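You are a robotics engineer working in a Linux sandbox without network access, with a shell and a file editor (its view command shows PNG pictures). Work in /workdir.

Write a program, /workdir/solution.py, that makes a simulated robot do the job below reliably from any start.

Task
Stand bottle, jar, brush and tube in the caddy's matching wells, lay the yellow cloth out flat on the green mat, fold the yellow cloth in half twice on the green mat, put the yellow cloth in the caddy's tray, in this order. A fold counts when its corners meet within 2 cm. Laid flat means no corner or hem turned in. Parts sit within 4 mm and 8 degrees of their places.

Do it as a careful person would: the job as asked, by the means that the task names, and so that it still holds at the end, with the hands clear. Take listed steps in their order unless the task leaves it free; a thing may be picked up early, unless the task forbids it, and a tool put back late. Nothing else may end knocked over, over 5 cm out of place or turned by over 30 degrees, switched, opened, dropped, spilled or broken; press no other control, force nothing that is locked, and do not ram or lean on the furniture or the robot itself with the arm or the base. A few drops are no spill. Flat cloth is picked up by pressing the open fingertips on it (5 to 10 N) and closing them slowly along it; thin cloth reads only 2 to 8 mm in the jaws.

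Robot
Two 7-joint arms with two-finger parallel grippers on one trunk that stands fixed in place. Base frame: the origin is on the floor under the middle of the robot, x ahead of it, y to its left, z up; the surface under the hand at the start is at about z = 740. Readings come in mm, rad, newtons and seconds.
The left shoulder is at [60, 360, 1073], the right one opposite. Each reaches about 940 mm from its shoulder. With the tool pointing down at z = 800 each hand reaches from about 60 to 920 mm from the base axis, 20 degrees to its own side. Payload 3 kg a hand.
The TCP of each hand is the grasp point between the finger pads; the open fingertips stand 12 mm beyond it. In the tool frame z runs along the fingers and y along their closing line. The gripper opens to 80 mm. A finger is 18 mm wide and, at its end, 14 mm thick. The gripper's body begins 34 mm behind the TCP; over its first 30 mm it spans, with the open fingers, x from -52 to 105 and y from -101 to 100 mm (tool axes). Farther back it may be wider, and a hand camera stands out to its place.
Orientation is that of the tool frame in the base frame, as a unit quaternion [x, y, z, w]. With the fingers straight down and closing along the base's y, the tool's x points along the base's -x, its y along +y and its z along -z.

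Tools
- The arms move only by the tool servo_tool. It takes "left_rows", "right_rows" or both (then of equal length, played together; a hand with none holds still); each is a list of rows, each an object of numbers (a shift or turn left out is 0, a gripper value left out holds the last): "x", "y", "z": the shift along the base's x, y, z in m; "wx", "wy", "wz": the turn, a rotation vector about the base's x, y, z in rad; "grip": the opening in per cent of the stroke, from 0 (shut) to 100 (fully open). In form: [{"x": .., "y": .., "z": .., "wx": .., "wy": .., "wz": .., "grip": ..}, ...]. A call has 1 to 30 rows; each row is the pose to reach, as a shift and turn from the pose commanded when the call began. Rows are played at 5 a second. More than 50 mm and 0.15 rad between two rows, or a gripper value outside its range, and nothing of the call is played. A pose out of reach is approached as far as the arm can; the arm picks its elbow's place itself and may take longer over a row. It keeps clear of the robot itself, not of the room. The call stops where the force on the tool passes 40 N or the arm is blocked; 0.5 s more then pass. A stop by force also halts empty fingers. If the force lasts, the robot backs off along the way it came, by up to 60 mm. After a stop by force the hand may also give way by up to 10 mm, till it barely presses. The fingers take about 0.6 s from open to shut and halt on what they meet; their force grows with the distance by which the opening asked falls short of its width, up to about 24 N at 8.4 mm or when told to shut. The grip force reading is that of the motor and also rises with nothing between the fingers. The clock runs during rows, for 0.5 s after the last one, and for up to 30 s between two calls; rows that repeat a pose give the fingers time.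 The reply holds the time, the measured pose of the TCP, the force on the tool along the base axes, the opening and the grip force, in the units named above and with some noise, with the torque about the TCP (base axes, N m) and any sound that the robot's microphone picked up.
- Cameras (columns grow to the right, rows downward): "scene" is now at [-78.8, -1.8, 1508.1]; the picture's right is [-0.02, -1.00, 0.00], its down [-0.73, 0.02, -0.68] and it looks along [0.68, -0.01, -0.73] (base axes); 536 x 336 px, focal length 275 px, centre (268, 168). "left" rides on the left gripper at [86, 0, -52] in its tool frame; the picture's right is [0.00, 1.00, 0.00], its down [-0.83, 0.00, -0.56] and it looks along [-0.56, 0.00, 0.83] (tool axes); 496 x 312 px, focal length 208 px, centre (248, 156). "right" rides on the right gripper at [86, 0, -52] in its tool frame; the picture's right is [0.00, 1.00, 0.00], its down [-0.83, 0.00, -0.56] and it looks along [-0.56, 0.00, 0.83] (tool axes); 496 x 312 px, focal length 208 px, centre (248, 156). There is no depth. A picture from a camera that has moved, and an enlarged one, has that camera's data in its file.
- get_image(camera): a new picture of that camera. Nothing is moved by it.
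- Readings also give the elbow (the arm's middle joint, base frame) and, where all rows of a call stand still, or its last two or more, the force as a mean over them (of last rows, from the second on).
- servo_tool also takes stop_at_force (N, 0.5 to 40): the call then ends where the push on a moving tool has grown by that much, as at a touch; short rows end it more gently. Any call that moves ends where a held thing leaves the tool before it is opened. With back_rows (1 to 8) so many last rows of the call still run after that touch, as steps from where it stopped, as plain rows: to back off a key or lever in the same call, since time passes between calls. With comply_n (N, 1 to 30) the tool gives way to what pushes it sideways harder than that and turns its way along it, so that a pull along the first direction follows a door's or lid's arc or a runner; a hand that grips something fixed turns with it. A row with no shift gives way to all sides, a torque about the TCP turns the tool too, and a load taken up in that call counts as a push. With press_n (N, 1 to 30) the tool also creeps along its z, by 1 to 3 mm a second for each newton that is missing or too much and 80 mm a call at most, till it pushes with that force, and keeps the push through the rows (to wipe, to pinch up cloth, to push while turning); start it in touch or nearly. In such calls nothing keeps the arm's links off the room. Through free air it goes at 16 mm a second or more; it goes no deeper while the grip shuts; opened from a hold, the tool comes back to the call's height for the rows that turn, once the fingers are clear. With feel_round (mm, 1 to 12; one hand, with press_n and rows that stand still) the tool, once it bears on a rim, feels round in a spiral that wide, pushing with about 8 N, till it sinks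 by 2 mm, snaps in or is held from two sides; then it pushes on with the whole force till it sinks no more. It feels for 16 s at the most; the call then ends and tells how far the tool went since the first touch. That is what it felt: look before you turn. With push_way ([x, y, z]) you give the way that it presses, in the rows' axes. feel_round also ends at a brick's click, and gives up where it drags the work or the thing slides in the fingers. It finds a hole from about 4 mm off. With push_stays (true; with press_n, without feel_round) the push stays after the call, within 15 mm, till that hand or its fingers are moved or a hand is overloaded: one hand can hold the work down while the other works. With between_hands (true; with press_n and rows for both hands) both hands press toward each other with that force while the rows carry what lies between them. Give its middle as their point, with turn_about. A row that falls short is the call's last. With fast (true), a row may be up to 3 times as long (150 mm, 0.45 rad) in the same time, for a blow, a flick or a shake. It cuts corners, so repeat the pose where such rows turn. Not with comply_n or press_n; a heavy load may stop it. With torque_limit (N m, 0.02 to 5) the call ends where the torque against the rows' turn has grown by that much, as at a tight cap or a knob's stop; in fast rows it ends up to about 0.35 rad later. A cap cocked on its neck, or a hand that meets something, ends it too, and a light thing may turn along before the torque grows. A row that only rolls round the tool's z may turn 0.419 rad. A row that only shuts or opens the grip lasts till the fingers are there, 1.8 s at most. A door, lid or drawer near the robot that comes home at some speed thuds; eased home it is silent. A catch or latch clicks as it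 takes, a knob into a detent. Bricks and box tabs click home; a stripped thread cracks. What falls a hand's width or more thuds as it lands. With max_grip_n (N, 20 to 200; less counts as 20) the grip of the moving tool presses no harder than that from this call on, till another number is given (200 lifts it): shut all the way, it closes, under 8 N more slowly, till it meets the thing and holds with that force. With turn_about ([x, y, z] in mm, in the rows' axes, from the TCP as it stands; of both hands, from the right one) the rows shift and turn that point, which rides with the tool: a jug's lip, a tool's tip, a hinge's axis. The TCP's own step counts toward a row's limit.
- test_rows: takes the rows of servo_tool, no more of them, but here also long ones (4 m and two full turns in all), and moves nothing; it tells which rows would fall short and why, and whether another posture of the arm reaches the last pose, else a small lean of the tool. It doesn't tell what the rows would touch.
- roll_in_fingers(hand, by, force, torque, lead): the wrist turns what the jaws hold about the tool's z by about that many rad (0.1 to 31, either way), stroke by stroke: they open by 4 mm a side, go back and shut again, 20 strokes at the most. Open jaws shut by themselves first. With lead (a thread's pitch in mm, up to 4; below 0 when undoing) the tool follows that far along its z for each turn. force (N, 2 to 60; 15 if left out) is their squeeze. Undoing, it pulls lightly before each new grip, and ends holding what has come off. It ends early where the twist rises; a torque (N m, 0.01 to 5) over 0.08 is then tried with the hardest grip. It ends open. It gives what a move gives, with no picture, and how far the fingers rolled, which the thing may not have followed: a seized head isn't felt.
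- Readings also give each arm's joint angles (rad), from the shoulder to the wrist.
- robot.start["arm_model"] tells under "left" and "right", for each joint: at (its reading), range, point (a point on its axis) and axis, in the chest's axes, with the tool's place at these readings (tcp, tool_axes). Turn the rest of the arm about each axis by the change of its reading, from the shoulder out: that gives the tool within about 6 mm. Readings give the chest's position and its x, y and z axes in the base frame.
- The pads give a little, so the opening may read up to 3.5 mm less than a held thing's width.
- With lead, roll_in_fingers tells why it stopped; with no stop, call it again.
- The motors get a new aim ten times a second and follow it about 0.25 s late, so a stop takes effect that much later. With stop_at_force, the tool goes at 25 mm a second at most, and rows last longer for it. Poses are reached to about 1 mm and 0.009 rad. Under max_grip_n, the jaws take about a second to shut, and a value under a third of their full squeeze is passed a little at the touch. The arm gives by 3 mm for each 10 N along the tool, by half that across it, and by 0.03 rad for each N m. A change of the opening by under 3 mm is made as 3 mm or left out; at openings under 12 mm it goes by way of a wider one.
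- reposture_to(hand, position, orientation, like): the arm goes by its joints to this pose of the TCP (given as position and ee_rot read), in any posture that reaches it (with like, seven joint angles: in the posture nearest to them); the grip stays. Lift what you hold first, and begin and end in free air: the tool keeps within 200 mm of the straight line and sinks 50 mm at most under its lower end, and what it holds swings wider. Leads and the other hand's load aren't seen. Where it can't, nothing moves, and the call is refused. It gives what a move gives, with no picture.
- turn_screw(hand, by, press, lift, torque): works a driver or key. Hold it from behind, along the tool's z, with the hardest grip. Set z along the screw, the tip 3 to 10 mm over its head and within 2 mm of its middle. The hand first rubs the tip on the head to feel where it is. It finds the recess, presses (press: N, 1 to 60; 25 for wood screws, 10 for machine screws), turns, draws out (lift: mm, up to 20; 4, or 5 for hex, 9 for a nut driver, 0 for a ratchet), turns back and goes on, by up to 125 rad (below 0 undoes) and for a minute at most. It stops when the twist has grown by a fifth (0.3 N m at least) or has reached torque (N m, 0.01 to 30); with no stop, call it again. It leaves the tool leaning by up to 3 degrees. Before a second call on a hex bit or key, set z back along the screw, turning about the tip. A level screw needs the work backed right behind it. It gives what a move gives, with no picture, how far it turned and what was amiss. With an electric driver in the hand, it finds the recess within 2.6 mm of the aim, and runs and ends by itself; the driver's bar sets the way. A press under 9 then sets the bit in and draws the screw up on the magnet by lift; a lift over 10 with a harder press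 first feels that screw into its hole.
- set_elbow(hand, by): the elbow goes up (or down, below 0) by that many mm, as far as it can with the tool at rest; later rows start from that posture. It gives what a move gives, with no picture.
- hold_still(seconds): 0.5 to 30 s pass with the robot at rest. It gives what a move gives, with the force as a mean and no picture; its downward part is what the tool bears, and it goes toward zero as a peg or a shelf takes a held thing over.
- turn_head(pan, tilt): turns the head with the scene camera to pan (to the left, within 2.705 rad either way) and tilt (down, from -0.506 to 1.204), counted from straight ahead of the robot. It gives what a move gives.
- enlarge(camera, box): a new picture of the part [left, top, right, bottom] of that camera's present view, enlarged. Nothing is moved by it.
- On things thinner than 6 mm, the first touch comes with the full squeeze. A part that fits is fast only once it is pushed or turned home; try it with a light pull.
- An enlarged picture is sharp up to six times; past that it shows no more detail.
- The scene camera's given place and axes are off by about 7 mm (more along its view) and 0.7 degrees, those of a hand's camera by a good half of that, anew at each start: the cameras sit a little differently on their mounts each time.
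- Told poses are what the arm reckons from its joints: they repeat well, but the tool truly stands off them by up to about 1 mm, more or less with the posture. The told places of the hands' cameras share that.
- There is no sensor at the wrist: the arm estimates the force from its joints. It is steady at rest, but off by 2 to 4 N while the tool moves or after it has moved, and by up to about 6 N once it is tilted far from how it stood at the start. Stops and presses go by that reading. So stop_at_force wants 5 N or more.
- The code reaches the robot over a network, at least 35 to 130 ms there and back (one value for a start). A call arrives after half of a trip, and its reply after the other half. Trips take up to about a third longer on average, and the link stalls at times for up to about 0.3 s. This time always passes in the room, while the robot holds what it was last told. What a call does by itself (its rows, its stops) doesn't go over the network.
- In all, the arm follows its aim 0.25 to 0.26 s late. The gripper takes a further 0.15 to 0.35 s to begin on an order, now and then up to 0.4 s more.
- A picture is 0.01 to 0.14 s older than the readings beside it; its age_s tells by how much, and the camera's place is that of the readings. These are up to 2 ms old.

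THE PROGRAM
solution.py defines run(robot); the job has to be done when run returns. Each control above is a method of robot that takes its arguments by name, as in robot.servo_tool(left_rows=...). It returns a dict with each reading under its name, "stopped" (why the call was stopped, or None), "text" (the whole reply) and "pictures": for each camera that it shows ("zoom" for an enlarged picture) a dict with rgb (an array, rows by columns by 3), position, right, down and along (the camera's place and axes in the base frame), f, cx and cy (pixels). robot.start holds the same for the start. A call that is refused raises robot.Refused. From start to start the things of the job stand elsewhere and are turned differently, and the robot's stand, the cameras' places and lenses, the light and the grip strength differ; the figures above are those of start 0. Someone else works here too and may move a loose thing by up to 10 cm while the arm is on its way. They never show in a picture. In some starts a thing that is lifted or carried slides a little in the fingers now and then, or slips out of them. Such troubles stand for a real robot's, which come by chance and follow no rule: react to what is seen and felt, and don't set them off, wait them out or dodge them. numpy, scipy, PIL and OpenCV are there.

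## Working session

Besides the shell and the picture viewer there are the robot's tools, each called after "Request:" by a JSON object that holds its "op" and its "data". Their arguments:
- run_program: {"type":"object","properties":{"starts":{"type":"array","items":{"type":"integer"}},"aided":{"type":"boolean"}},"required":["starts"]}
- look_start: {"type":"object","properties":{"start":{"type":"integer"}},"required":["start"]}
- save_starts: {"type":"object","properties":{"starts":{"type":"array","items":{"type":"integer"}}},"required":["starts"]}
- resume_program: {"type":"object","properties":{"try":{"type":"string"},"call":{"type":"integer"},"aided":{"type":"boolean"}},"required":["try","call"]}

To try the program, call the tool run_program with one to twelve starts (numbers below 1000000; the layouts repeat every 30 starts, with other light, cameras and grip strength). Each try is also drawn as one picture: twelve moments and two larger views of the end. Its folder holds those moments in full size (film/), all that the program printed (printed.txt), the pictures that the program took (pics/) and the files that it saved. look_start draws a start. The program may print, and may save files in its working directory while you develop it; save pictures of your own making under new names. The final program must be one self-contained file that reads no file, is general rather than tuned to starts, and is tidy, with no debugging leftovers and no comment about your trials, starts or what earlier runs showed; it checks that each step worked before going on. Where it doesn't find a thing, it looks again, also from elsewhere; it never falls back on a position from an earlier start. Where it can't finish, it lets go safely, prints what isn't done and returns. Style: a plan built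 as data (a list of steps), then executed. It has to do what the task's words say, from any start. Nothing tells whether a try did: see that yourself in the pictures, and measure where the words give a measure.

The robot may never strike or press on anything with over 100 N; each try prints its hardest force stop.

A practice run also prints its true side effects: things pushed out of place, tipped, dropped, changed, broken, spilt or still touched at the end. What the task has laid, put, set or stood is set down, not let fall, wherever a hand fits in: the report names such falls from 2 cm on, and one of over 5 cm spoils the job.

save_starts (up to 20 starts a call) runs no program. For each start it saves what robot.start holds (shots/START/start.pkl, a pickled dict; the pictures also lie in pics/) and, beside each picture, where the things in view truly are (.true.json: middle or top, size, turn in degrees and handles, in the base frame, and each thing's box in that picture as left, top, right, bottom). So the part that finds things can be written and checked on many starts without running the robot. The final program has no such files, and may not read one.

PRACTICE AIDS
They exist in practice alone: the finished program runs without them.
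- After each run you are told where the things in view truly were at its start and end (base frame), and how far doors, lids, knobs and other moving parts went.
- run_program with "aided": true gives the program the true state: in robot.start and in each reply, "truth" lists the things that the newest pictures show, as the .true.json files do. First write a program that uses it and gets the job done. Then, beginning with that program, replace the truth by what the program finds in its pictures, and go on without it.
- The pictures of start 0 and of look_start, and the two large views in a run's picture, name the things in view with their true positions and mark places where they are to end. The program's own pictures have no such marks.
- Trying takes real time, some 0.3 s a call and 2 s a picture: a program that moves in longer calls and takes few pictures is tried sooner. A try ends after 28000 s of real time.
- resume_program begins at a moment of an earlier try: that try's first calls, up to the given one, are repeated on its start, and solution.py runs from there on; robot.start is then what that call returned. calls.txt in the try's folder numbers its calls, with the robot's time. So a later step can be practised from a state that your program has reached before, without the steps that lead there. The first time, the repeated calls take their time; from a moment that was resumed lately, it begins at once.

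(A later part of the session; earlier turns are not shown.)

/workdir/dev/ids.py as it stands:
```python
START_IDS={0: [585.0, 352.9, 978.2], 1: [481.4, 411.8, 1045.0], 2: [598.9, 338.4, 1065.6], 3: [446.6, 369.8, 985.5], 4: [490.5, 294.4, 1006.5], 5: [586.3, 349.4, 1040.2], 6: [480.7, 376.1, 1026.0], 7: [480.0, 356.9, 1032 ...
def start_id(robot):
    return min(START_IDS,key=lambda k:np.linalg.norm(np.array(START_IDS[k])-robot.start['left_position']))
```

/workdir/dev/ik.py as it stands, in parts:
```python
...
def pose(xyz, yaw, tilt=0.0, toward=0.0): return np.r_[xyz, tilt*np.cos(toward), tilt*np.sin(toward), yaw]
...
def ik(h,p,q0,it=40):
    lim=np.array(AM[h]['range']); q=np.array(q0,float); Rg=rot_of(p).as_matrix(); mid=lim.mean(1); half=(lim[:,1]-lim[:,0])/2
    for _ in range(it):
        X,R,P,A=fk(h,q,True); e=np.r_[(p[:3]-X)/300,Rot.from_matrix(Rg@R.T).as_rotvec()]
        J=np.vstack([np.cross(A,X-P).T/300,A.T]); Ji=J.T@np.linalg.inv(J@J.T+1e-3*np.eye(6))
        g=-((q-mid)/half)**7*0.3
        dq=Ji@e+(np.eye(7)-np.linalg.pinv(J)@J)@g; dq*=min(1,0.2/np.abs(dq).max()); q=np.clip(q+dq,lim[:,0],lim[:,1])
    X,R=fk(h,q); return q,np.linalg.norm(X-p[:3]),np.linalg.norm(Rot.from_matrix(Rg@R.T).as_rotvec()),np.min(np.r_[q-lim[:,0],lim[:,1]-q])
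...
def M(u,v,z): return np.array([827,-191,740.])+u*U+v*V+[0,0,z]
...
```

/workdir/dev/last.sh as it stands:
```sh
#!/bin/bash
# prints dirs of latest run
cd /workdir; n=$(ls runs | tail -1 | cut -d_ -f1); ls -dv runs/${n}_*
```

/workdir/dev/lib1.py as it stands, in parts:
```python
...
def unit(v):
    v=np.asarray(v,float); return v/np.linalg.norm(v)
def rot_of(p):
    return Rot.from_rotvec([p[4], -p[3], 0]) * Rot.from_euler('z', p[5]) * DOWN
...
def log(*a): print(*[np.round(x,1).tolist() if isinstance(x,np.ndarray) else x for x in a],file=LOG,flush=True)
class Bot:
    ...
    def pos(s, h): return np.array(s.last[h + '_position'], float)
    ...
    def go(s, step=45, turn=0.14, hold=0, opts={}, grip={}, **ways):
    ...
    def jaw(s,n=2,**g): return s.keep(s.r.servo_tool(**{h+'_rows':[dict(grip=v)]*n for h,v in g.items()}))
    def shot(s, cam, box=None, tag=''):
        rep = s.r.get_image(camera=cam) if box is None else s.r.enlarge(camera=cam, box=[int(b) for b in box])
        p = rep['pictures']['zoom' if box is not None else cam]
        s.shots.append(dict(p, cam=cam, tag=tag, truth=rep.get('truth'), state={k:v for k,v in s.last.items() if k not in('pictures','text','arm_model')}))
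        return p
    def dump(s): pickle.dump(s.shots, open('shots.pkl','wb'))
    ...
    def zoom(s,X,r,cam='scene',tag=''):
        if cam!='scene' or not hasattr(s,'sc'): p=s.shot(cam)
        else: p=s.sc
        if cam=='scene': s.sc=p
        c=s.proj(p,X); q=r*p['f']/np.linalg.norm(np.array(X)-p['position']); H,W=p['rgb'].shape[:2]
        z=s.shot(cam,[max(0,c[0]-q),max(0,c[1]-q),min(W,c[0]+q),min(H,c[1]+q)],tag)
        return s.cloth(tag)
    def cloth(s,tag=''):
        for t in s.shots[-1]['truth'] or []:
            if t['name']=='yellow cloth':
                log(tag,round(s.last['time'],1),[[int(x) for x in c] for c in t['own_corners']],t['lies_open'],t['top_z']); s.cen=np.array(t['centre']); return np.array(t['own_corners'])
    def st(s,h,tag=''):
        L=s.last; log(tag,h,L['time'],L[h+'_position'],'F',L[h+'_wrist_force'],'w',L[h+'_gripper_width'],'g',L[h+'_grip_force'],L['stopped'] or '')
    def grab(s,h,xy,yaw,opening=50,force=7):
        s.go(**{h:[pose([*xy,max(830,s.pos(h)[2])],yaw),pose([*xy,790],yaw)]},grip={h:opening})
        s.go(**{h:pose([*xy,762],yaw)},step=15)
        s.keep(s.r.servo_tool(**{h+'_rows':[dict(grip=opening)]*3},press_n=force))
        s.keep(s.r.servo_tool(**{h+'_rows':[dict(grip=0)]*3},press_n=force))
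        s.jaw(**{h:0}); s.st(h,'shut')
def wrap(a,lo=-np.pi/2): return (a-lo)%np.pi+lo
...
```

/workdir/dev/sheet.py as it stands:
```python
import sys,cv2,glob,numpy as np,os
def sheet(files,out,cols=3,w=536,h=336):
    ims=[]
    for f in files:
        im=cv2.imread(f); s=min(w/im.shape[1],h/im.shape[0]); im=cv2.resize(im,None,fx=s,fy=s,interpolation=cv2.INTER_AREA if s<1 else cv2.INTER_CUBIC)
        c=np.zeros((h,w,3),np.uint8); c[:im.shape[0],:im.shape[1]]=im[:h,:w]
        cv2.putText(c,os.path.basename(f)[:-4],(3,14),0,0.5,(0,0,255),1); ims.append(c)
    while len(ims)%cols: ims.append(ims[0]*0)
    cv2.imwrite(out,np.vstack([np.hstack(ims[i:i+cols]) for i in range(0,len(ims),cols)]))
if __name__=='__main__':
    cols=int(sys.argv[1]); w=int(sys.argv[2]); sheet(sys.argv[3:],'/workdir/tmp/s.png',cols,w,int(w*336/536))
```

Request:
{"op": "run_program", "data": {"starts": [0,2,4,5,9,10], "aided": true}}

```text
start 0: the program ran to its end; ended at 29 s after 19 calls; force stops 0; side effects: bench cloth is still touched; picture: runs/008_start0/film.png
truly, at the start (base frame, mm): alcohol bottle middle [477.0, 152.0, 788.0], turned -45.0 degrees; flux jar middle [481.0, 7.0, 765.0], turned -45.0 degrees; dusting brush middle [407.0, 74.0, 783.0], turned -45.0 degrees; swab tube middle [548.0, 81.0, 778.0], turned -45.0 degrees; yellow cloth middle [819.0, -204.0, 758.0], its own corners [[892.0, -138.0, 741.0], [866.0, -225.0, 741.0], [788.0, -258.0, 744.0], [729.0, -131.0, 741.0]], 21% lying open; caddy's tray top [481.0, 78.0, 744.0], turned -45.0 degrees; cleaning caddy middle [506.0, 103.0, 751.0], turned -45.0 degrees
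truly, at the end (base frame, mm): alcohol bottle middle [477.0, 152.0, 788.0], turned -45.0 degrees; flux jar middle [481.0, 7.0, 765.0], turned -45.0 degrees; dusting brush middle [407.0, 74.0, 783.0], turned -45.0 degrees; swab tube middle [548.0, 81.0, 778.0], turned -45.0 degrees; yellow cloth middle [665.0, -116.0, 1053.0], its own corners [[622.0, -124.0, 862.0], [658.0, -167.0, 987.0], [640.0, -64.0, 1213.0], [677.0, -55.0, 999.0]], 11% lying open; caddy's tray top [481.0, 78.0, 744.0], turned -45.0 degrees; cleaning caddy middle [506.0, 103.0, 751.0], turned -45.0 degrees

start 2: the program ran to its end; ended at 25 s after 19 calls; force stops 0; side effects: bench cloth is still touched; picture: runs/008_start2/film.png
truly, at the start (base frame, mm): alcohol bottle middle [477.0, 152.0, 788.0], turned -45.0 degrees; flux jar middle [481.0, 7.0, 765.0], turned -45.0 degrees; dusting brush middle [407.0, 74.0, 783.0], turned -45.0 degrees; swab tube middle [548.0, 81.0, 778.0], turned -45.0 degrees; yellow cloth middle [819.0, -204.0, 758.0], its own corners [[892.0, -138.0, 741.0], [866.0, -225.0, 741.0], [788.0, -258.0, 744.0], [729.0, -131.0, 741.0]], 21% lying open; green mat top [827.0, -191.0, 740.0], turned -45.0 degrees; caddy's tray top [481.0, 78.0, 744.0], turned -45.0 degrees; cleaning caddy middle [506.0, 103.0, 751.0], turned -45.0 degrees
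truly, at the end (base frame, mm): alcohol bottle middle [477.0, 152.0, 788.0], turned -45.0 degrees; flux jar middle [481.0, 7.0, 765.0], turned -45.0 degrees; dusting brush middle [407.0, 74.0, 783.0], turned -45.0 degrees; swab tube middle [548.0, 81.0, 778.0], turned -45.0 degrees; yellow cloth middle [662.0, -98.0, 994.0], its own corners [[717.0, -141.0, 805.0], [681.0, -49.0, 934.0], [654.0, -83.0, 1218.0], [702.0, -65.0, 931.0]], 11% lying open; green mat top [827.0, -191.0, 740.0], turned -45.0 degrees; caddy's tray top [481.0, 78.0, 744.0], turned -45.0 degrees; cleaning caddy middle [506.0, 103.0, 751.0], turned -45.0 degrees

start 4: the program ran to its end; ended at 26 s after 20 calls; force stops 0; side effects: none; picture: runs/008_start4/film.png
truly, at the start (base frame, mm): alcohol bottle middle [477.0, 152.0, 788.0], turned -45.0 degrees; flux jar middle [481.0, 7.0, 765.0], turned -45.0 degrees; dusting brush middle [407.0, 74.0, 783.0], turned -45.0 degrees; swab tube middle [548.0, 81.0, 778.0], turned -45.0 degrees; yellow cloth middle [819.0, -204.0, 758.0], its own corners [[892.0, -138.0, 741.0], [866.0, -225.0, 741.0], [788.0, -258.0, 744.0], [729.0, -131.0, 741.0]], 21% lying open; green mat top [827.0, -191.0, 740.0], turned -45.0 degrees; caddy's tray top [481.0, 78.0, 744.0], turned -45.0 degrees; cleaning caddy middle [506.0, 103.0, 751.0], turned -45.0 degrees
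truly, at the end (base frame, mm): alcohol bottle middle [477.0, 152.0, 788.0], turned -45.0 degrees; flux jar middle [481.0, 7.0, 765.0], turned -45.0 degrees; dusting brush middle [407.0, 74.0, 783.0], turned -45.0 degrees; swab tube middle [548.0, 81.0, 778.0], turned -45.0 degrees; yellow cloth middle [826.0, -217.0, 754.0], its own corners [[896.0, -145.0, 741.0], [871.0, -231.0, 741.0], [796.0, -268.0, 753.0], [728.0, -155.0, 741.0]], 21% lying open; green mat top [827.0, -191.0, 740.0], turned -45.0 degrees; caddy's tray top [481.0, 78.0, 744.0], turned -45.0 degrees; cleaning caddy middle [506.0, 103.0, 751.0], turned -45.0 degrees

start 5: the program ran to its end; ended at 27 s after 20 calls; force stops 0; side effects: bench cloth is still touched; picture: runs/008_start5/film.png
truly, at the start (base frame, mm): alcohol bottle middle [477.0, 152.0, 788.0], turned -45.0 degrees; flux jar middle [481.0, 7.0, 765.0], turned -45.0 degrees; dusting brush middle [407.0, 74.0, 783.0], turned -45.0 degrees; swab tube middle [548.0, 81.0, 778.0], turned -45.0 degrees; yellow cloth middle [819.0, -204.0, 758.0], its own corners [[892.0, -138.0, 741.0], [866.0, -225.0, 741.0], [788.0, -258.0, 744.0], [729.0, -131.0, 741.0]], 21% lying open; green mat top [827.0, -191.0, 740.0], turned -45.0 degrees; caddy's tray top [481.0, 78.0, 744.0], turned -45.0 degrees; cleaning caddy middle [506.0, 103.0, 751.0], turned -45.0 degrees
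truly, at the end (base frame, mm): alcohol bottle middle [477.0, 152.0, 788.0], turned -45.0 degrees; flux jar middle [481.0, 7.0, 765.0], turned -45.0 degrees; dusting brush middle [407.0, 74.0, 783.0], turned -45.0 degrees; swab tube middle [548.0, 81.0, 778.0], turned -45.0 degrees; yellow cloth middle [654.0, -75.0, 988.0], its own corners [[597.0, -29.0, 797.0], [657.0, -139.0, 930.0], [652.0, -80.0, 1216.0], [628.0, -132.0, 927.0]], 12% lying open; green mat top [827.0, -191.0, 740.0], turned -45.0 degrees; caddy's tray top [481.0, 78.0, 744.0], turned -45.0 degrees; cleaning caddy middle [506.0, 103.0, 751.0], turned -45.0 degrees

start 9: the program ran to its end; ended at 27 s after 20 calls; force stops 0; side effects: none; picture: runs/008_start9/film.png
truly, at the start (base frame, mm): alcohol bottle middle [477.0, 152.0, 788.0], turned -45.0 degrees; flux jar middle [481.0, 7.0, 765.0], turned -45.0 degrees; dusting brush middle [407.0, 74.0, 783.0], turned -45.0 degrees; swab tube middle [548.0, 81.0, 778.0], turned -45.0 degrees; yellow cloth middle [819.0, -204.0, 758.0], its own corners [[892.0, -138.0, 741.0], [866.0, -225.0, 741.0], [788.0, -258.0, 744.0], [729.0, -131.0, 741.0]], 21% lying open; green mat top [827.0, -191.0, 740.0], turned -45.0 degrees; caddy's tray top [481.0, 78.0, 744.0], turned -45.0 degrees; cleaning caddy middle [506.0, 103.0, 751.0], turned -45.0 degrees
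truly, at the end (base frame, mm): alcohol bottle middle [477.0, 152.0, 788.0], turned -45.0 degrees; flux jar middle [481.0, 7.0, 765.0], turned -45.0 degrees; dusting brush middle [407.0, 74.0, 783.0], turned -45.0 degrees; swab tube middle [548.0, 81.0, 778.0], turned -45.0 degrees; yellow cloth middle [825.0, -216.0, 754.0], its own corners [[898.0, -146.0, 741.0], [868.0, -229.0, 741.0], [795.0, -275.0, 744.0], [730.0, -149.0, 741.0]], 21% lying open; green mat top [827.0, -191.0, 740.0], turned -45.0 degrees; caddy's tray top [481.0, 78.0, 744.0], turned -45.0 degrees; cleaning caddy middle [506.0, 103.0, 751.0], turned -45.0 degrees

start 10: the program ran to its end; ended at 27 s after 20 calls; force stops 0; side effects: bench cloth is still touched; picture: runs/008_start10/film.png
truly, at the start (base frame, mm): alcohol bottle middle [477.0, 152.0, 788.0], turned -45.0 degrees; flux jar middle [481.0, 7.0, 765.0], turned -45.0 degrees; dusting brush middle [407.0, 74.0, 783.0], turned -45.0 degrees; swab tube middle [548.0, 81.0, 778.0], turned -45.0 degrees; yellow cloth middle [819.0, -204.0, 758.0], its own corners [[892.0, -138.0, 741.0], [866.0, -225.0, 741.0], [788.0, -258.0, 744.0], [729.0, -131.0, 741.0]], 21% lying open; green mat top [827.0, -191.0, 740.0], turned -45.0 degrees; caddy's tray top [481.0, 78.0, 744.0], turned -45.0 degrees; cleaning caddy middle [506.0, 103.0, 751.0], turned -45.0 degrees
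truly, at the end (base frame, mm): alcohol bottle middle [477.0, 152.0, 788.0], turned -45.0 degrees; flux jar middle [481.0, 7.0, 765.0], turned -45.0 degrees; dusting brush middle [407.0, 74.0, 783.0], turned -45.0 degrees; swab tube middle [548.0, 81.0, 778.0], turned -45.0 degrees; yellow cloth middle [648.0, -81.0, 1033.0], its own corners [[584.0, -100.0, 844.0], [699.0, -98.0, 976.0], [665.0, -107.0, 1208.0], [641.0, -144.0, 965.0]], 12% lying open; green mat top [827.0, -191.0, 740.0], turned -45.0 degrees; caddy's tray top [481.0, 78.0, 744.0], turned -45.0 degrees; cleaning caddy middle [506.0, 103.0, 751.0], turned -45.0 degrees
```

```bash
cd /workdir; ds=$(dev/last.sh); for d in $ds; do echo $d; cat $d/log.txt | cut -c1-200 | sed -n '2p;5p'; done; python3 dev/sheet.py 6 330 $(for d in $ds; do ls $d/pics/*{right,zoom}.png | grep -v 000_ ; done)
```

```text
runs/008_start0
 right 17.9 [656.0, -92.2, 1216.1] F [-2.1, -0.9, -0.1] w 2.8 g 6.0 
 24.0 [[616, -52, 863], [584, -99, 987], [687, -93, 1211], [693, -105, 998]] 0.11 1231.0
runs/008_start2
 right 14.0 [657.0, -92.6, 1217.2] F [-1.0, 0.0, -0.2] w 1.7 g 42.2 
 20.3 [[613, -159, 806], [699, -108, 933], [668, -89, 1218], [685, -131, 928]] 0.11 1218.0
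runs/008_start4
SHORT right 6.6 0.01 [657.3, -92.0, 1220.0, 0.0, 0.0, -1.2] [0.463, 0.326, -0.054, 1.265, 0.024, 1.55, 1.611]
 19.2 [[896, -145, 741], [871, -231, 741], [796, -268, 753], [728, -155, 741]] 0.21 788.0
runs/008_start5
 right 16.3 [656.3, -92.6, 1217.0] F [0.7, 0.4, -0.4] w 1.4 g 26.1 
 22.4 [[720, -38, 796], [606, -81, 932], [670, -86, 1216], [617, -50, 930]] 0.12 1216.0
runs/008_start9
 right 16.4 [655.8, -92.8, 1216.0] F [0.4, 0.0, 0.5] w 0.0 g 31.6 
 22.5 [[898, -146, 741], [868, -229, 741], [795, -275, 744], [730, -149, 741]] 0.21 788.0
runs/008_start10
 right 16.1 [656.6, -93.1, 1215.7] F [0.2, 0.1, 0.4] w 2.6 g 36.0 
 22.1 [[648, -23, 843], [650, -136, 976], [641, -100, 1209], [608, -72, 967]] 0.12 1225.0
```

View /workdir/tmp/s.png

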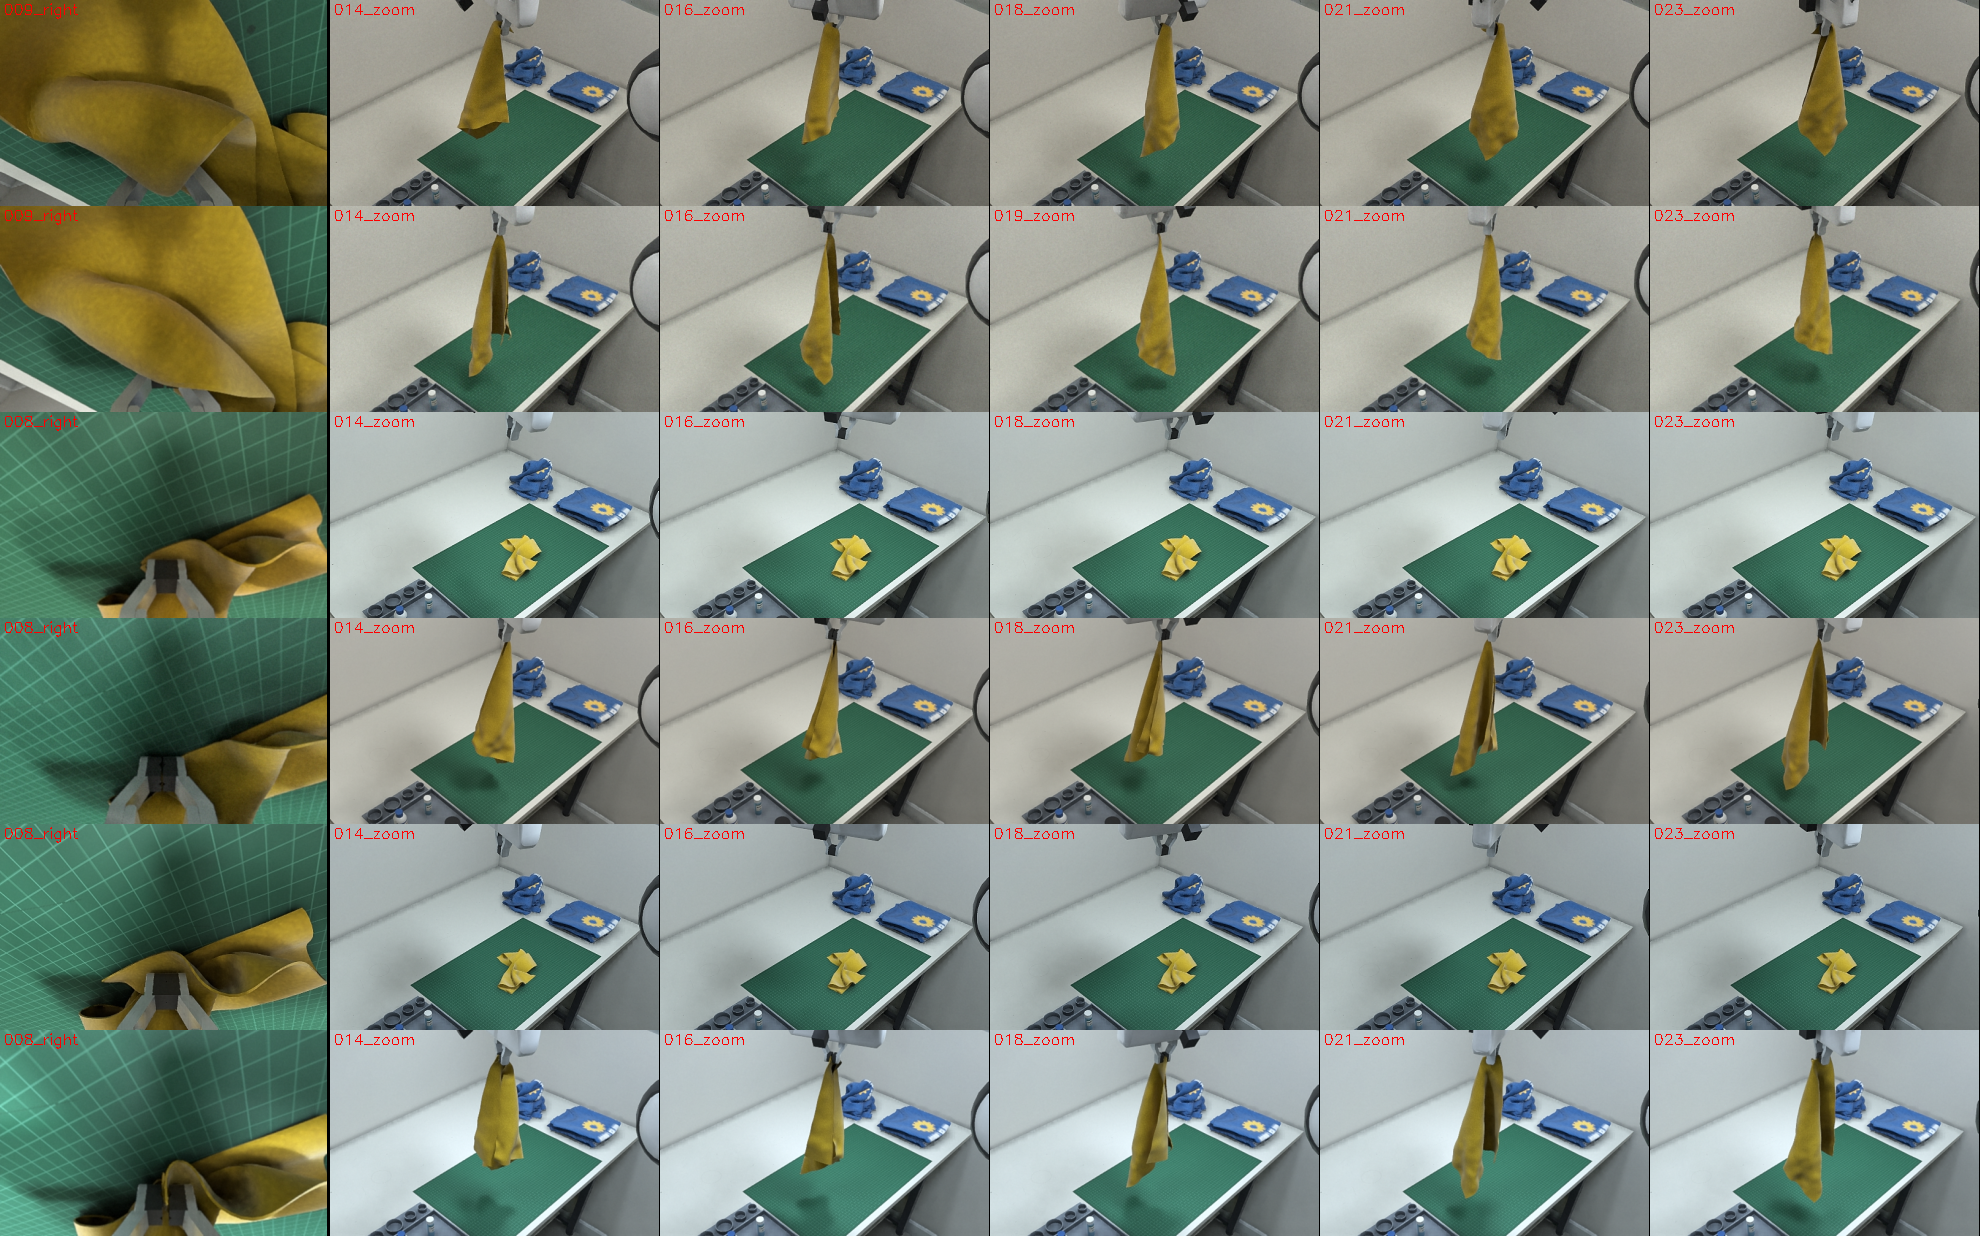

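```bash
cd /workdir
grep -H shut runs/008*/log.txt | cut -c1-150
cat dev/lib1.py dev/ids.py > solution.py; cat >> solution.py <<'E'
def run(robot):
    b=Bot(robot); t=time.time(); k={0:0,2:1,5:2}[start_id(robot)]
    b.go(left=pose([450,400,1000],0))
    d=unit([-.33,.94]); a=np.arctan2(d[1],d[0])
    inset,ang,op=[(16,0,40),(18,0,40),(8,np.pi/2,50)][k]
    xy=np.array([788,-258])+inset*d; yaw=wrap(a+ang)
    b.grab('right',xy,yaw,op)
    H=M(-260,-30,470)
    b.go(right=[pose([*xy,1000],yaw),pose(H,yaw)]); b.st('right')
    for yaw in (-1.3,-.6,.1,.8,1.5,2.2,2.9):
        b.go(right=pose(H,yaw),hold=2); b.shot('scene'); b.cloth('hang')
        b.go(right=[pose(M(-260,-30,430),yaw),pose(M(-160,-45,280),yaw),pose(M(-20,-70,130),yaw),pose(M(110,-110,40),yaw)],step=35)
        b.zoom(M(-100,-40,0),250); b.st('right')
        b.go(right=pose(M(-100,-60,350),yaw))
    b.dump()
E
```

```text
runs/008_start0/log.txt:shut right 14.1 [780.1, -233.5, 756.3] F [-0.7, 0.5, 7.1] w 3.2 g 6.2 
runs/008_start10/log.txt:shut right 9.7 [781.0, -232.6, 757.4] F [0.0, 0.1, 6.6] w 3.8 g 35.9 
runs/008_start2/log.txt:shut right 10.2 [782.0, -240.4, 756.6] F [-1.9, -0.6, 7.2] w 1.7 g 41.9 
runs/008_start4/log.txt:shut right 9.3 [784.0, -242.8, 756.5] F [1.0, -0.1, 7.0] w 0.0 g 17.4 
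runs/008_start5/log.txt:shut right 9.6 [785.5, -250.2, 755.2] F [-0.9, -1.0, 6.9] w 1.6 g 25.4 
runs/008_start9/log.txt:shut right 9.9 [779.3, -228.7, 757.2] F [1.3, 0.6, 7.4] w 0.0 g 31.8 
```

Request:
{"op": "run_program", "data": {"starts": [0,2,5], "aided": true}}

```text
start 0: the program ran to its end; ended at 73 s after 43 calls; force stops 0; side effects: bench cloth is still touched; picture: runs/009_start0/film.png
truly, at the start (base frame, mm): alcohol bottle middle [477.0, 152.0, 788.0], turned -45.0 degrees; flux jar middle [481.0, 7.0, 765.0], turned -45.0 degrees; dusting brush middle [407.0, 74.0, 783.0], turned -45.0 degrees; swab tube middle [548.0, 81.0, 778.0], turned -45.0 degrees; yellow cloth middle [819.0, -204.0, 758.0], its own corners [[892.0, -138.0, 741.0], [866.0, -225.0, 741.0], [788.0, -258.0, 744.0], [729.0, -131.0, 741.0]], 21% lying open; caddy's tray top [481.0, 78.0, 744.0], turned -45.0 degrees; cleaning caddy middle [506.0, 103.0, 751.0], turned -45.0 degrees
truly, at the end (base frame, mm): alcohol bottle middle [477.0, 152.0, 788.0], turned -45.0 degrees; flux jar middle [481.0, 7.0, 765.0], turned -45.0 degrees; dusting brush middle [407.0, 74.0, 783.0], turned -45.0 degrees; swab tube middle [548.0, 81.0, 778.0], turned -45.0 degrees; yellow cloth middle [739.0, -163.0, 908.0], its own corners [[759.0, -133.0, 741.0], [687.0, -122.0, 854.0], [705.0, -162.0, 1087.0], [715.0, -130.0, 850.0]], 11% lying open; green mat top [827.0, -191.0, 740.0], turned -45.0 degrees; caddy's tray top [481.0, 78.0, 744.0], turned -45.0 degrees; cleaning caddy middle [506.0, 103.0, 751.0], turned -45.0 degrees

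start 2: the program ran to its end; ended at 74 s after 43 calls; force stops 0; side effects: bench cloth is still touched; picture: runs/009_start2/film.png
truly, at the start (base frame, mm): alcohol bottle middle [477.0, 152.0, 788.0], turned -45.0 degrees; flux jar middle [481.0, 7.0, 765.0], turned -45.0 degrees; dusting brush middle [407.0, 74.0, 783.0], turned -45.0 degrees; swab tube middle [548.0, 81.0, 778.0], turned -45.0 degrees; yellow cloth middle [819.0, -204.0, 758.0], its own corners [[892.0, -138.0, 741.0], [866.0, -225.0, 741.0], [788.0, -258.0, 744.0], [729.0, -131.0, 741.0]], 21% lying open; green mat top [827.0, -191.0, 740.0], turned -45.0 degrees; caddy's tray top [481.0, 78.0, 744.0], turned -45.0 degrees; cleaning caddy middle [506.0, 103.0, 751.0], turned -45.0 degrees
truly, at the end (base frame, mm): alcohol bottle middle [477.0, 152.0, 788.0], turned -45.0 degrees; flux jar middle [481.0, 7.0, 765.0], turned -45.0 degrees; dusting brush middle [407.0, 74.0, 783.0], turned -45.0 degrees; swab tube middle [548.0, 81.0, 778.0], turned -45.0 degrees; yellow cloth middle [724.0, -154.0, 867.0], its own corners [[695.0, -98.0, 741.0], [696.0, -113.0, 800.0], [705.0, -161.0, 1088.0], [705.0, -126.0, 799.0]], 14% lying open; green mat top [827.0, -191.0, 740.0], turned -45.0 degrees; caddy's tray top [481.0, 78.0, 744.0], turned -45.0 degrees; cleaning caddy middle [506.0, 103.0, 751.0], turned -45.0 degrees

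start 5: the program ran to its end; ended at 75 s after 43 calls; force stops 0; side effects: bench cloth is still touched; picture: runs/009_start5/film.png
truly, at the start (base frame, mm): alcohol bottle middle [477.0, 152.0, 788.0], turned -45.0 degrees; flux jar middle [481.0, 7.0, 765.0], turned -45.0 degrees; dusting brush middle [407.0, 74.0, 783.0], turned -45.0 degrees; swab tube middle [548.0, 81.0, 778.0], turned -45.0 degrees; yellow cloth middle [819.0, -204.0, 758.0], its own corners [[892.0, -138.0, 741.0], [866.0, -225.0, 741.0], [788.0, -258.0, 744.0], [729.0, -131.0, 741.0]], 21% lying open; green mat top [827.0, -191.0, 740.0], turned -45.0 degrees; caddy's tray top [481.0, 78.0, 744.0], turned -45.0 degrees; cleaning caddy middle [506.0, 103.0, 751.0], turned -45.0 degrees
truly, at the end (base frame, mm): alcohol bottle middle [477.0, 152.0, 788.0], turned -45.0 degrees; flux jar middle [481.0, 7.0, 765.0], turned -45.0 degrees; dusting brush middle [407.0, 74.0, 783.0], turned -45.0 degrees; swab tube middle [548.0, 81.0, 778.0], turned -45.0 degrees; yellow cloth middle [714.0, -161.0, 863.0], its own corners [[675.0, -165.0, 742.0], [744.0, -94.0, 812.0], [714.0, -164.0, 1079.0], [762.0, -198.0, 797.0]], 11% lying open; green mat top [827.0, -191.0, 740.0], turned -45.0 degrees; caddy's tray top [481.0, 78.0, 744.0], turned -45.0 degrees; cleaning caddy middle [506.0, 103.0, 751.0], turned -45.0 degrees
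```

```bash
cd /workdir; ds=$(dev/last.sh); for d in $ds; do echo $d; cat $d/log.txt | cut -c1-200 | head -8; done; python3 dev/sheet.py 5 400 $(for d in $ds; do ls $d/pics/*zoom.png | grep -v 000_ ; done)
```

```text
runs/009_start0
shut right 10.0 [783.4, -242.6, 756.5] F [-2.3, -0.4, 6.6] w 2.4 g 24.1 
 right 13.2 [621.4, -29.1, 1206.1] F [-1.1, -1.0, -0.2] w 2.2 g 23.9 
hang 14.4 [[699, 25, 855], [542, -34, 981], [625, -38, 1206], [546, -30, 972]] 0.14 1213.0
 18.4 [[733, -47, 742], [709, -229, 746], [830, -356, 777], [676, -208, 741]] 0.32 794.0
 right 18.4 [827.5, -346.0, 780.7] F [-1.3, 0.2, 0.6] w 2.2 g 23.3 
hang 23.1 [[564, -47, 859], [640, -25, 973], [630, -34, 1207], [633, -26, 964]] 0.13 1214.0
 27.2 [[588, -87, 742], [761, -157, 741], [834, -353, 776], [702, -162, 741]] 0.39 787.0
 right 27.2 [827.3, -347.3, 779.4] F [-2.1, 0.4, 0.4] w 2.2 g 24.2 
runs/009_start2
shut right 10.2 [782.0, -240.4, 756.6] F [-1.9, -0.6, 7.2] w 1.7 g 41.9 
 right 13.3 [621.9, -29.3, 1207.7] F [-0.2, 0.0, -0.2] w 1.7 g 42.6 
hang 14.5 [[541, 14, 797], [616, -73, 922], [626, -41, 1208], [600, -72, 917]] 0.11 1208.0
 18.6 [[622, -23, 741], [762, -235, 741], [830, -359, 776], [759, -264, 741]] 0.52 776.0
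 right 18.6 [827.1, -345.8, 780.2] F [-1.4, 0.1, 0.1] w 1.7 g 41.8 
hang 23.3 [[574, -46, 792], [644, -94, 929], [632, -34, 1209], [627, -92, 922]] 0.12 1209.0
 27.3 [[581, -45, 749], [737, -235, 741], [835, -353, 779], [699, -231, 741]] 0.46 779.0
 right 27.3 [826.5, -346.5, 780.0] F [-0.1, 0.0, 0.3] w 1.7 g 42.0 
runs/009_start5
shut right 9.7 [786.0, -249.8, 755.8] F [-0.9, 0.8, 6.8] w 1.7 g 26.2 
 right 13.1 [621.6, -29.9, 1207.5] F [1.6, -0.6, 0.5] w 1.7 g 25.9 
hang 16.6 [[630, 45, 794], [568, -47, 928], [622, -28, 1199], [601, 2, 916]] 0.11 1199.0
 20.7 [[613, -26, 743], [750, -209, 741], [827, -346, 768], [647, -163, 744]] 0.41 777.0
 right 20.7 [827.3, -345.6, 780.2] F [-0.4, -0.3, 0.7] w 1.6 g 25.8 
hang 25.4 [[569, -15, 793], [625, -108, 937], [621, -28, 1199], [576, -33, 914]] 0.11 1199.0
 29.5 [[609, -20, 743], [698, -199, 742], [827, -346, 770], [634, -169, 741]] 0.47 770.0
 right 29.5 [827.1, -345.6, 780.8] F [0.6, -0.3, 1.6] w 1.6 g 26.1 
```

View /workdir/tmp/s.png

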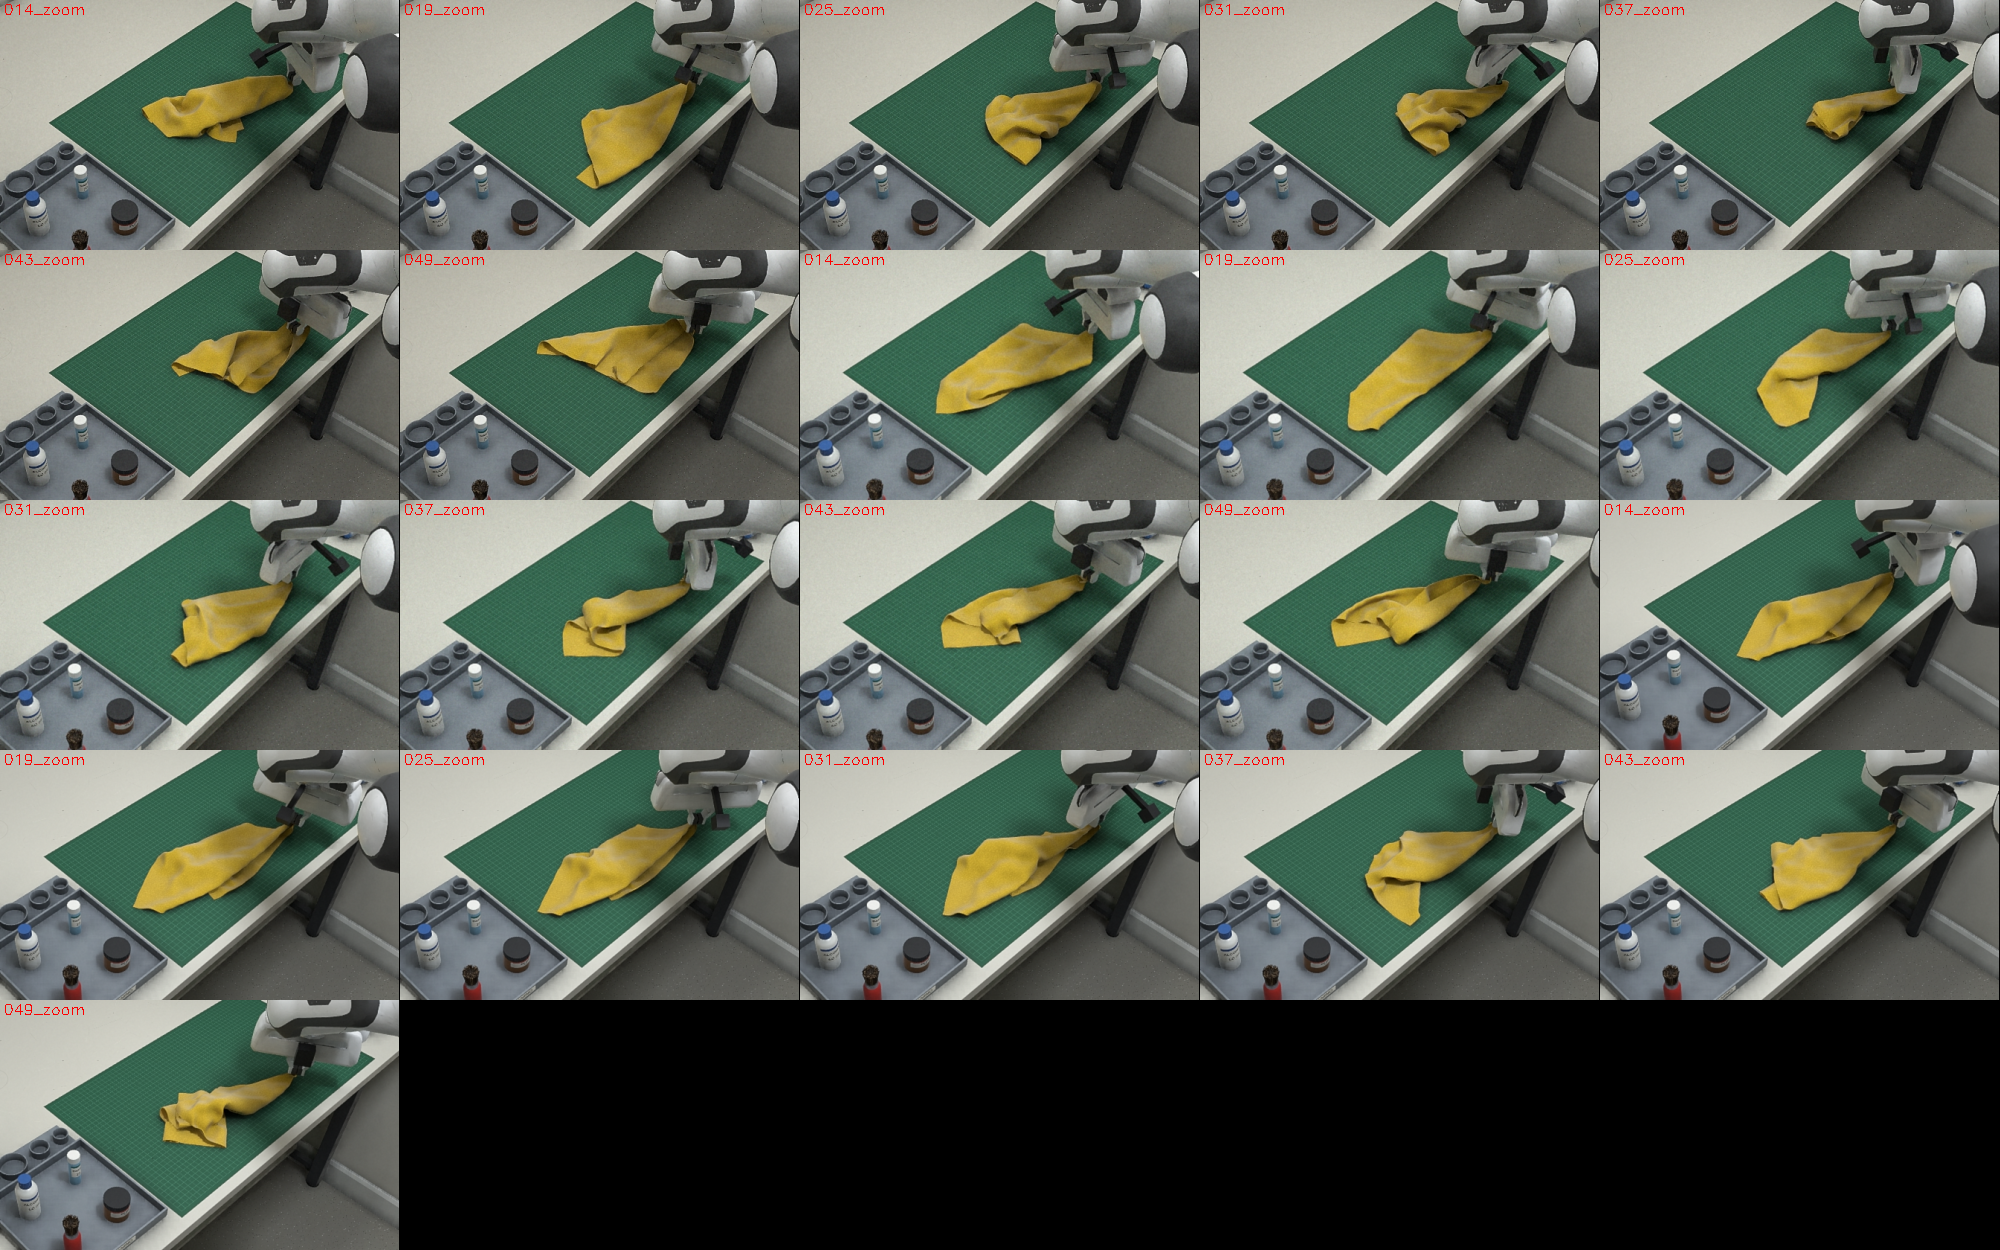

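```bash
cd /workdir
cat > tmp/t1.py <<'E'
import pickle,numpy as np,cv2
S=pickle.load(open('runs/003_start0/shots.pkl','rb'))
p=S[1]; rgb=p['rgb'].astype(float); r,g,b=rgb.transpose(2,0,1)
m=((r-b)/(r+g+b+20)>0.22)&(r>g*0.95)
cs,_=cv2.findContours(m.astype(np.uint8),cv2.RETR_EXTERNAL,cv2.CHAIN_APPROX_NONE); c=max(cs,key=cv2.contourArea)
a=cv2.approxPolyDP(c,2,True)[:,0]
for z in (745,):
    d=p['along']+((a[:,:1]-p['cx'])*p['right']+(a[:,1:]-p['cy'])*p['down'])/p['f']
    X=p['position']+d*((z-p['position'][2])/d[:,2:])
    for i in range(len(a)):
        e1=X[i-1,:2]-X[i,:2]; e2=X[(i+1)%len(a),:2]-X[i,:2]; u1=e1/np.linalg.norm(e1); u2=e2/np.linalg.norm(e2)
        bis=(u1+u2)/np.linalg.norm(u1+u2)
        print(a[i],X[i,:2].round(),round(np.degrees(np.arccos(u1@u2))),np.sign(u1[0]*u2[1]-u1[1]*u2[0]),bis.round(2))
E
python3 tmp/t1.py
```

```text
[288  77] [ 695. -158.] 101 -1.0 [ 1. -0.]
[276  87] [ 706. -172.] 108 -1.0 [0.25 0.97]
[277  90] [ 710. -170.] 95 1.0 [-0.36 -0.93]
[269  94] [ 714. -180.] 69 -1.0 [0.15 0.99]
[271  96] [ 717. -177.] 121 1.0 [ 0.3  -0.95]
[268 109] [ 732. -181.] 18 1.0 [-1.    0.05]
[267  95] [ 716. -182.] 71 -1.0 [ 0.87 -0.5 ]
[248 104] [ 726. -205.] 152 -1.0 [0.78 0.62]
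[230 128] [ 755. -227.] 171 1.0 [-0.67 -0.74]
[210 147] [ 780. -254.] 67 -1.0 [-0.16  0.99]
[231 156] [ 792. -227.] 64 1.0 [ 0.14 -0.99]
[209 174] [ 817. -257.] 165 -1.0 [0.68 0.73]
[197 191] [ 842. -275.] 124 -1.0 [0.13 0.99]
[213 224] [ 894. -255.] 153 -1.0 [-0.56  0.83]
[217 227] [ 900. -250.] 112 -1.0 [-0.99  0.14]
[224 224] [ 894. -239.] 104 1.0 [ 0.98 -0.21]
[235 235] [ 913. -224.] 141 -1.0 [-0.86  0.51]
[241 236] [ 915. -215.] 114 -1.0 [-0.93 -0.37]
[250 225] [ 896. -202.] 119 1.0 [0.91 0.42]
[284 228] [ 901. -152.] 123 -1.0 [-0.92 -0.38]
[293 219] [ 886. -140.] 116 -1.0 [-0.12 -0.99]
[286 204] [ 862. -152.] 165 -1.0 [ 0.54 -0.84]
[272 188] [ 837. -172.] 142 1.0 [-0.36  0.93]
[272 182] [ 829. -172.] 150 1.0 [0.23 0.97]
[319 106] [ 728. -119.] 102 -1.0 [ 0.19 -0.98]
```

```bash
cd /workdir; cat >> dev/lib1.py <<'E'
def optionI(b,xy,yaw,op=45):
    b.go(left=pose([450,400,1000],0))
    b.grab('right',xy,yaw,op)
    H=M(-222,-70,555)
    b.go(right=[pose([*xy,1000],yaw),pose(H,yaw)],hold=2); b.st('right')
    c=b.zoom(H-200*Z,280); log('dist',np.linalg.norm(c-b.pos('right'),axis=1)); iD=np.argmin(c[:,2]); tip=c[iD]
    az=np.radians(-85); off=tip-H; turn=az+np.pi-np.arctan2(off[1],off[0]); yaw=(yaw+turn+1.6)%(2*np.pi)-1.6
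    yaw=min(yaw,3.6)
    b.go(right=pose(H,yaw),hold=3); b.shot('scene'); c=b.cloth(); tip=c[iD]; L=np.linalg.norm(tip-b.pos('right'))
    tilt=1.45; d=rot_of(pose(tip,0,tilt,az)).apply([0,0,1]); g=tip+14*unit(H-tip)
    b.go(left=[pose([600,300,1000],az,tilt,az),pose(g-150*d,az,tilt,az)]); b.shot('left')
    b.go(left=pose(g,az,tilt,az),step=25); b.shot('left')
    b.jaw(4,left=0); b.st('left'); b.zoom(H-200*Z,280)
    if b.last['left_gripper_width']<.5: return
    S=L-25; yr=np.pi/4 if yaw<2.3 else np.pi/4+np.pi/2; yl=-np.pi/4
    def both(u,v,z,S): return dict(left=pose(M(u-S/2,v,z),yl),right=pose(M(u+S/2,v,z),yr))
    b.go(left=pose(M(-330,20,330),yl,.6,az),right=pose(M(-120,-70,480),yr))
    b.go(**both(-160,-40,330,S),hold=2); b.st('left'); b.st('right'); b.zoom(M(-160,-40,200),300)
    W=[both(-150,20,270,S),both(-140,-70,170,S),both(-130,-190,50,S)]
    b.go(left=[w['left'] for w in W],right=[w['right'] for w in W],step=30)
    b.jaw(right=60); b.go(right=[pose(M(60,-190,200),yr),pose([520,-450,1000],0)])
    c=b.zoom(M(-130,-50,0),300)
    iE=max([(iD+1)%4,(iD+3)%4],key=lambda i:c[i]@V); E=c[iE]; d=unit(unit(c[(iE+1)%4]-E)+unit(c[(iE+3)%4]-E))[:2]
    d=unit(unit(c[iD]-E)[:2]@np.array([[1,1],[-1,1]]))
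    b.grab('right',E[:2]+22*d,wrap(np.arctan2(d[1],d[0]),-.6),42); b.shot('right')
    yr=np.pi/4; yl=-np.pi*3/4
    b.go(right=pose(b.pos('right')+60*Z,b.yaw['right']))
    b.go(**both(-160,-60,350,240))
    for S in (250,260,270,280,290):
        b.go(**both(-160,-60,350,S),hold=2); log(S,np.array(b.last['left_wrist_force'])@U,np.array(b.last['right_wrist_force'])@U,b.last['left_gripper_width'],b.last['right_gripper_width'],np.linalg.norm(b.pos('left')-b.pos('right')))
        if S==270: b.zoom(M(-160,-40,200),300)
    return True
E
cat dev/lib1.py dev/ids.py > solution.py; cat >> solution.py <<'E'
def run(robot):
    b=Bot(robot); t=time.time(); k={0:0,2:1,4:2,5:3,9:4}[start_id(robot)]
    tip,d,ins,ang=[((695,-158),(1,0),16,0),((695,-158),(1,0),10,np.pi/2),((728,-119),(.19,-.98),14,0),((842,-275),(.13,.99),5,np.pi/2),((745,-220),(.7,.7),5,np.pi/2)][k]
    d=unit(d)
    try: optionI(b,np.array(tip)+ins*d,wrap(np.arctan2(d[1],d[0])+ang))
    finally: b.dump()
E
```

```text
(no output)
```

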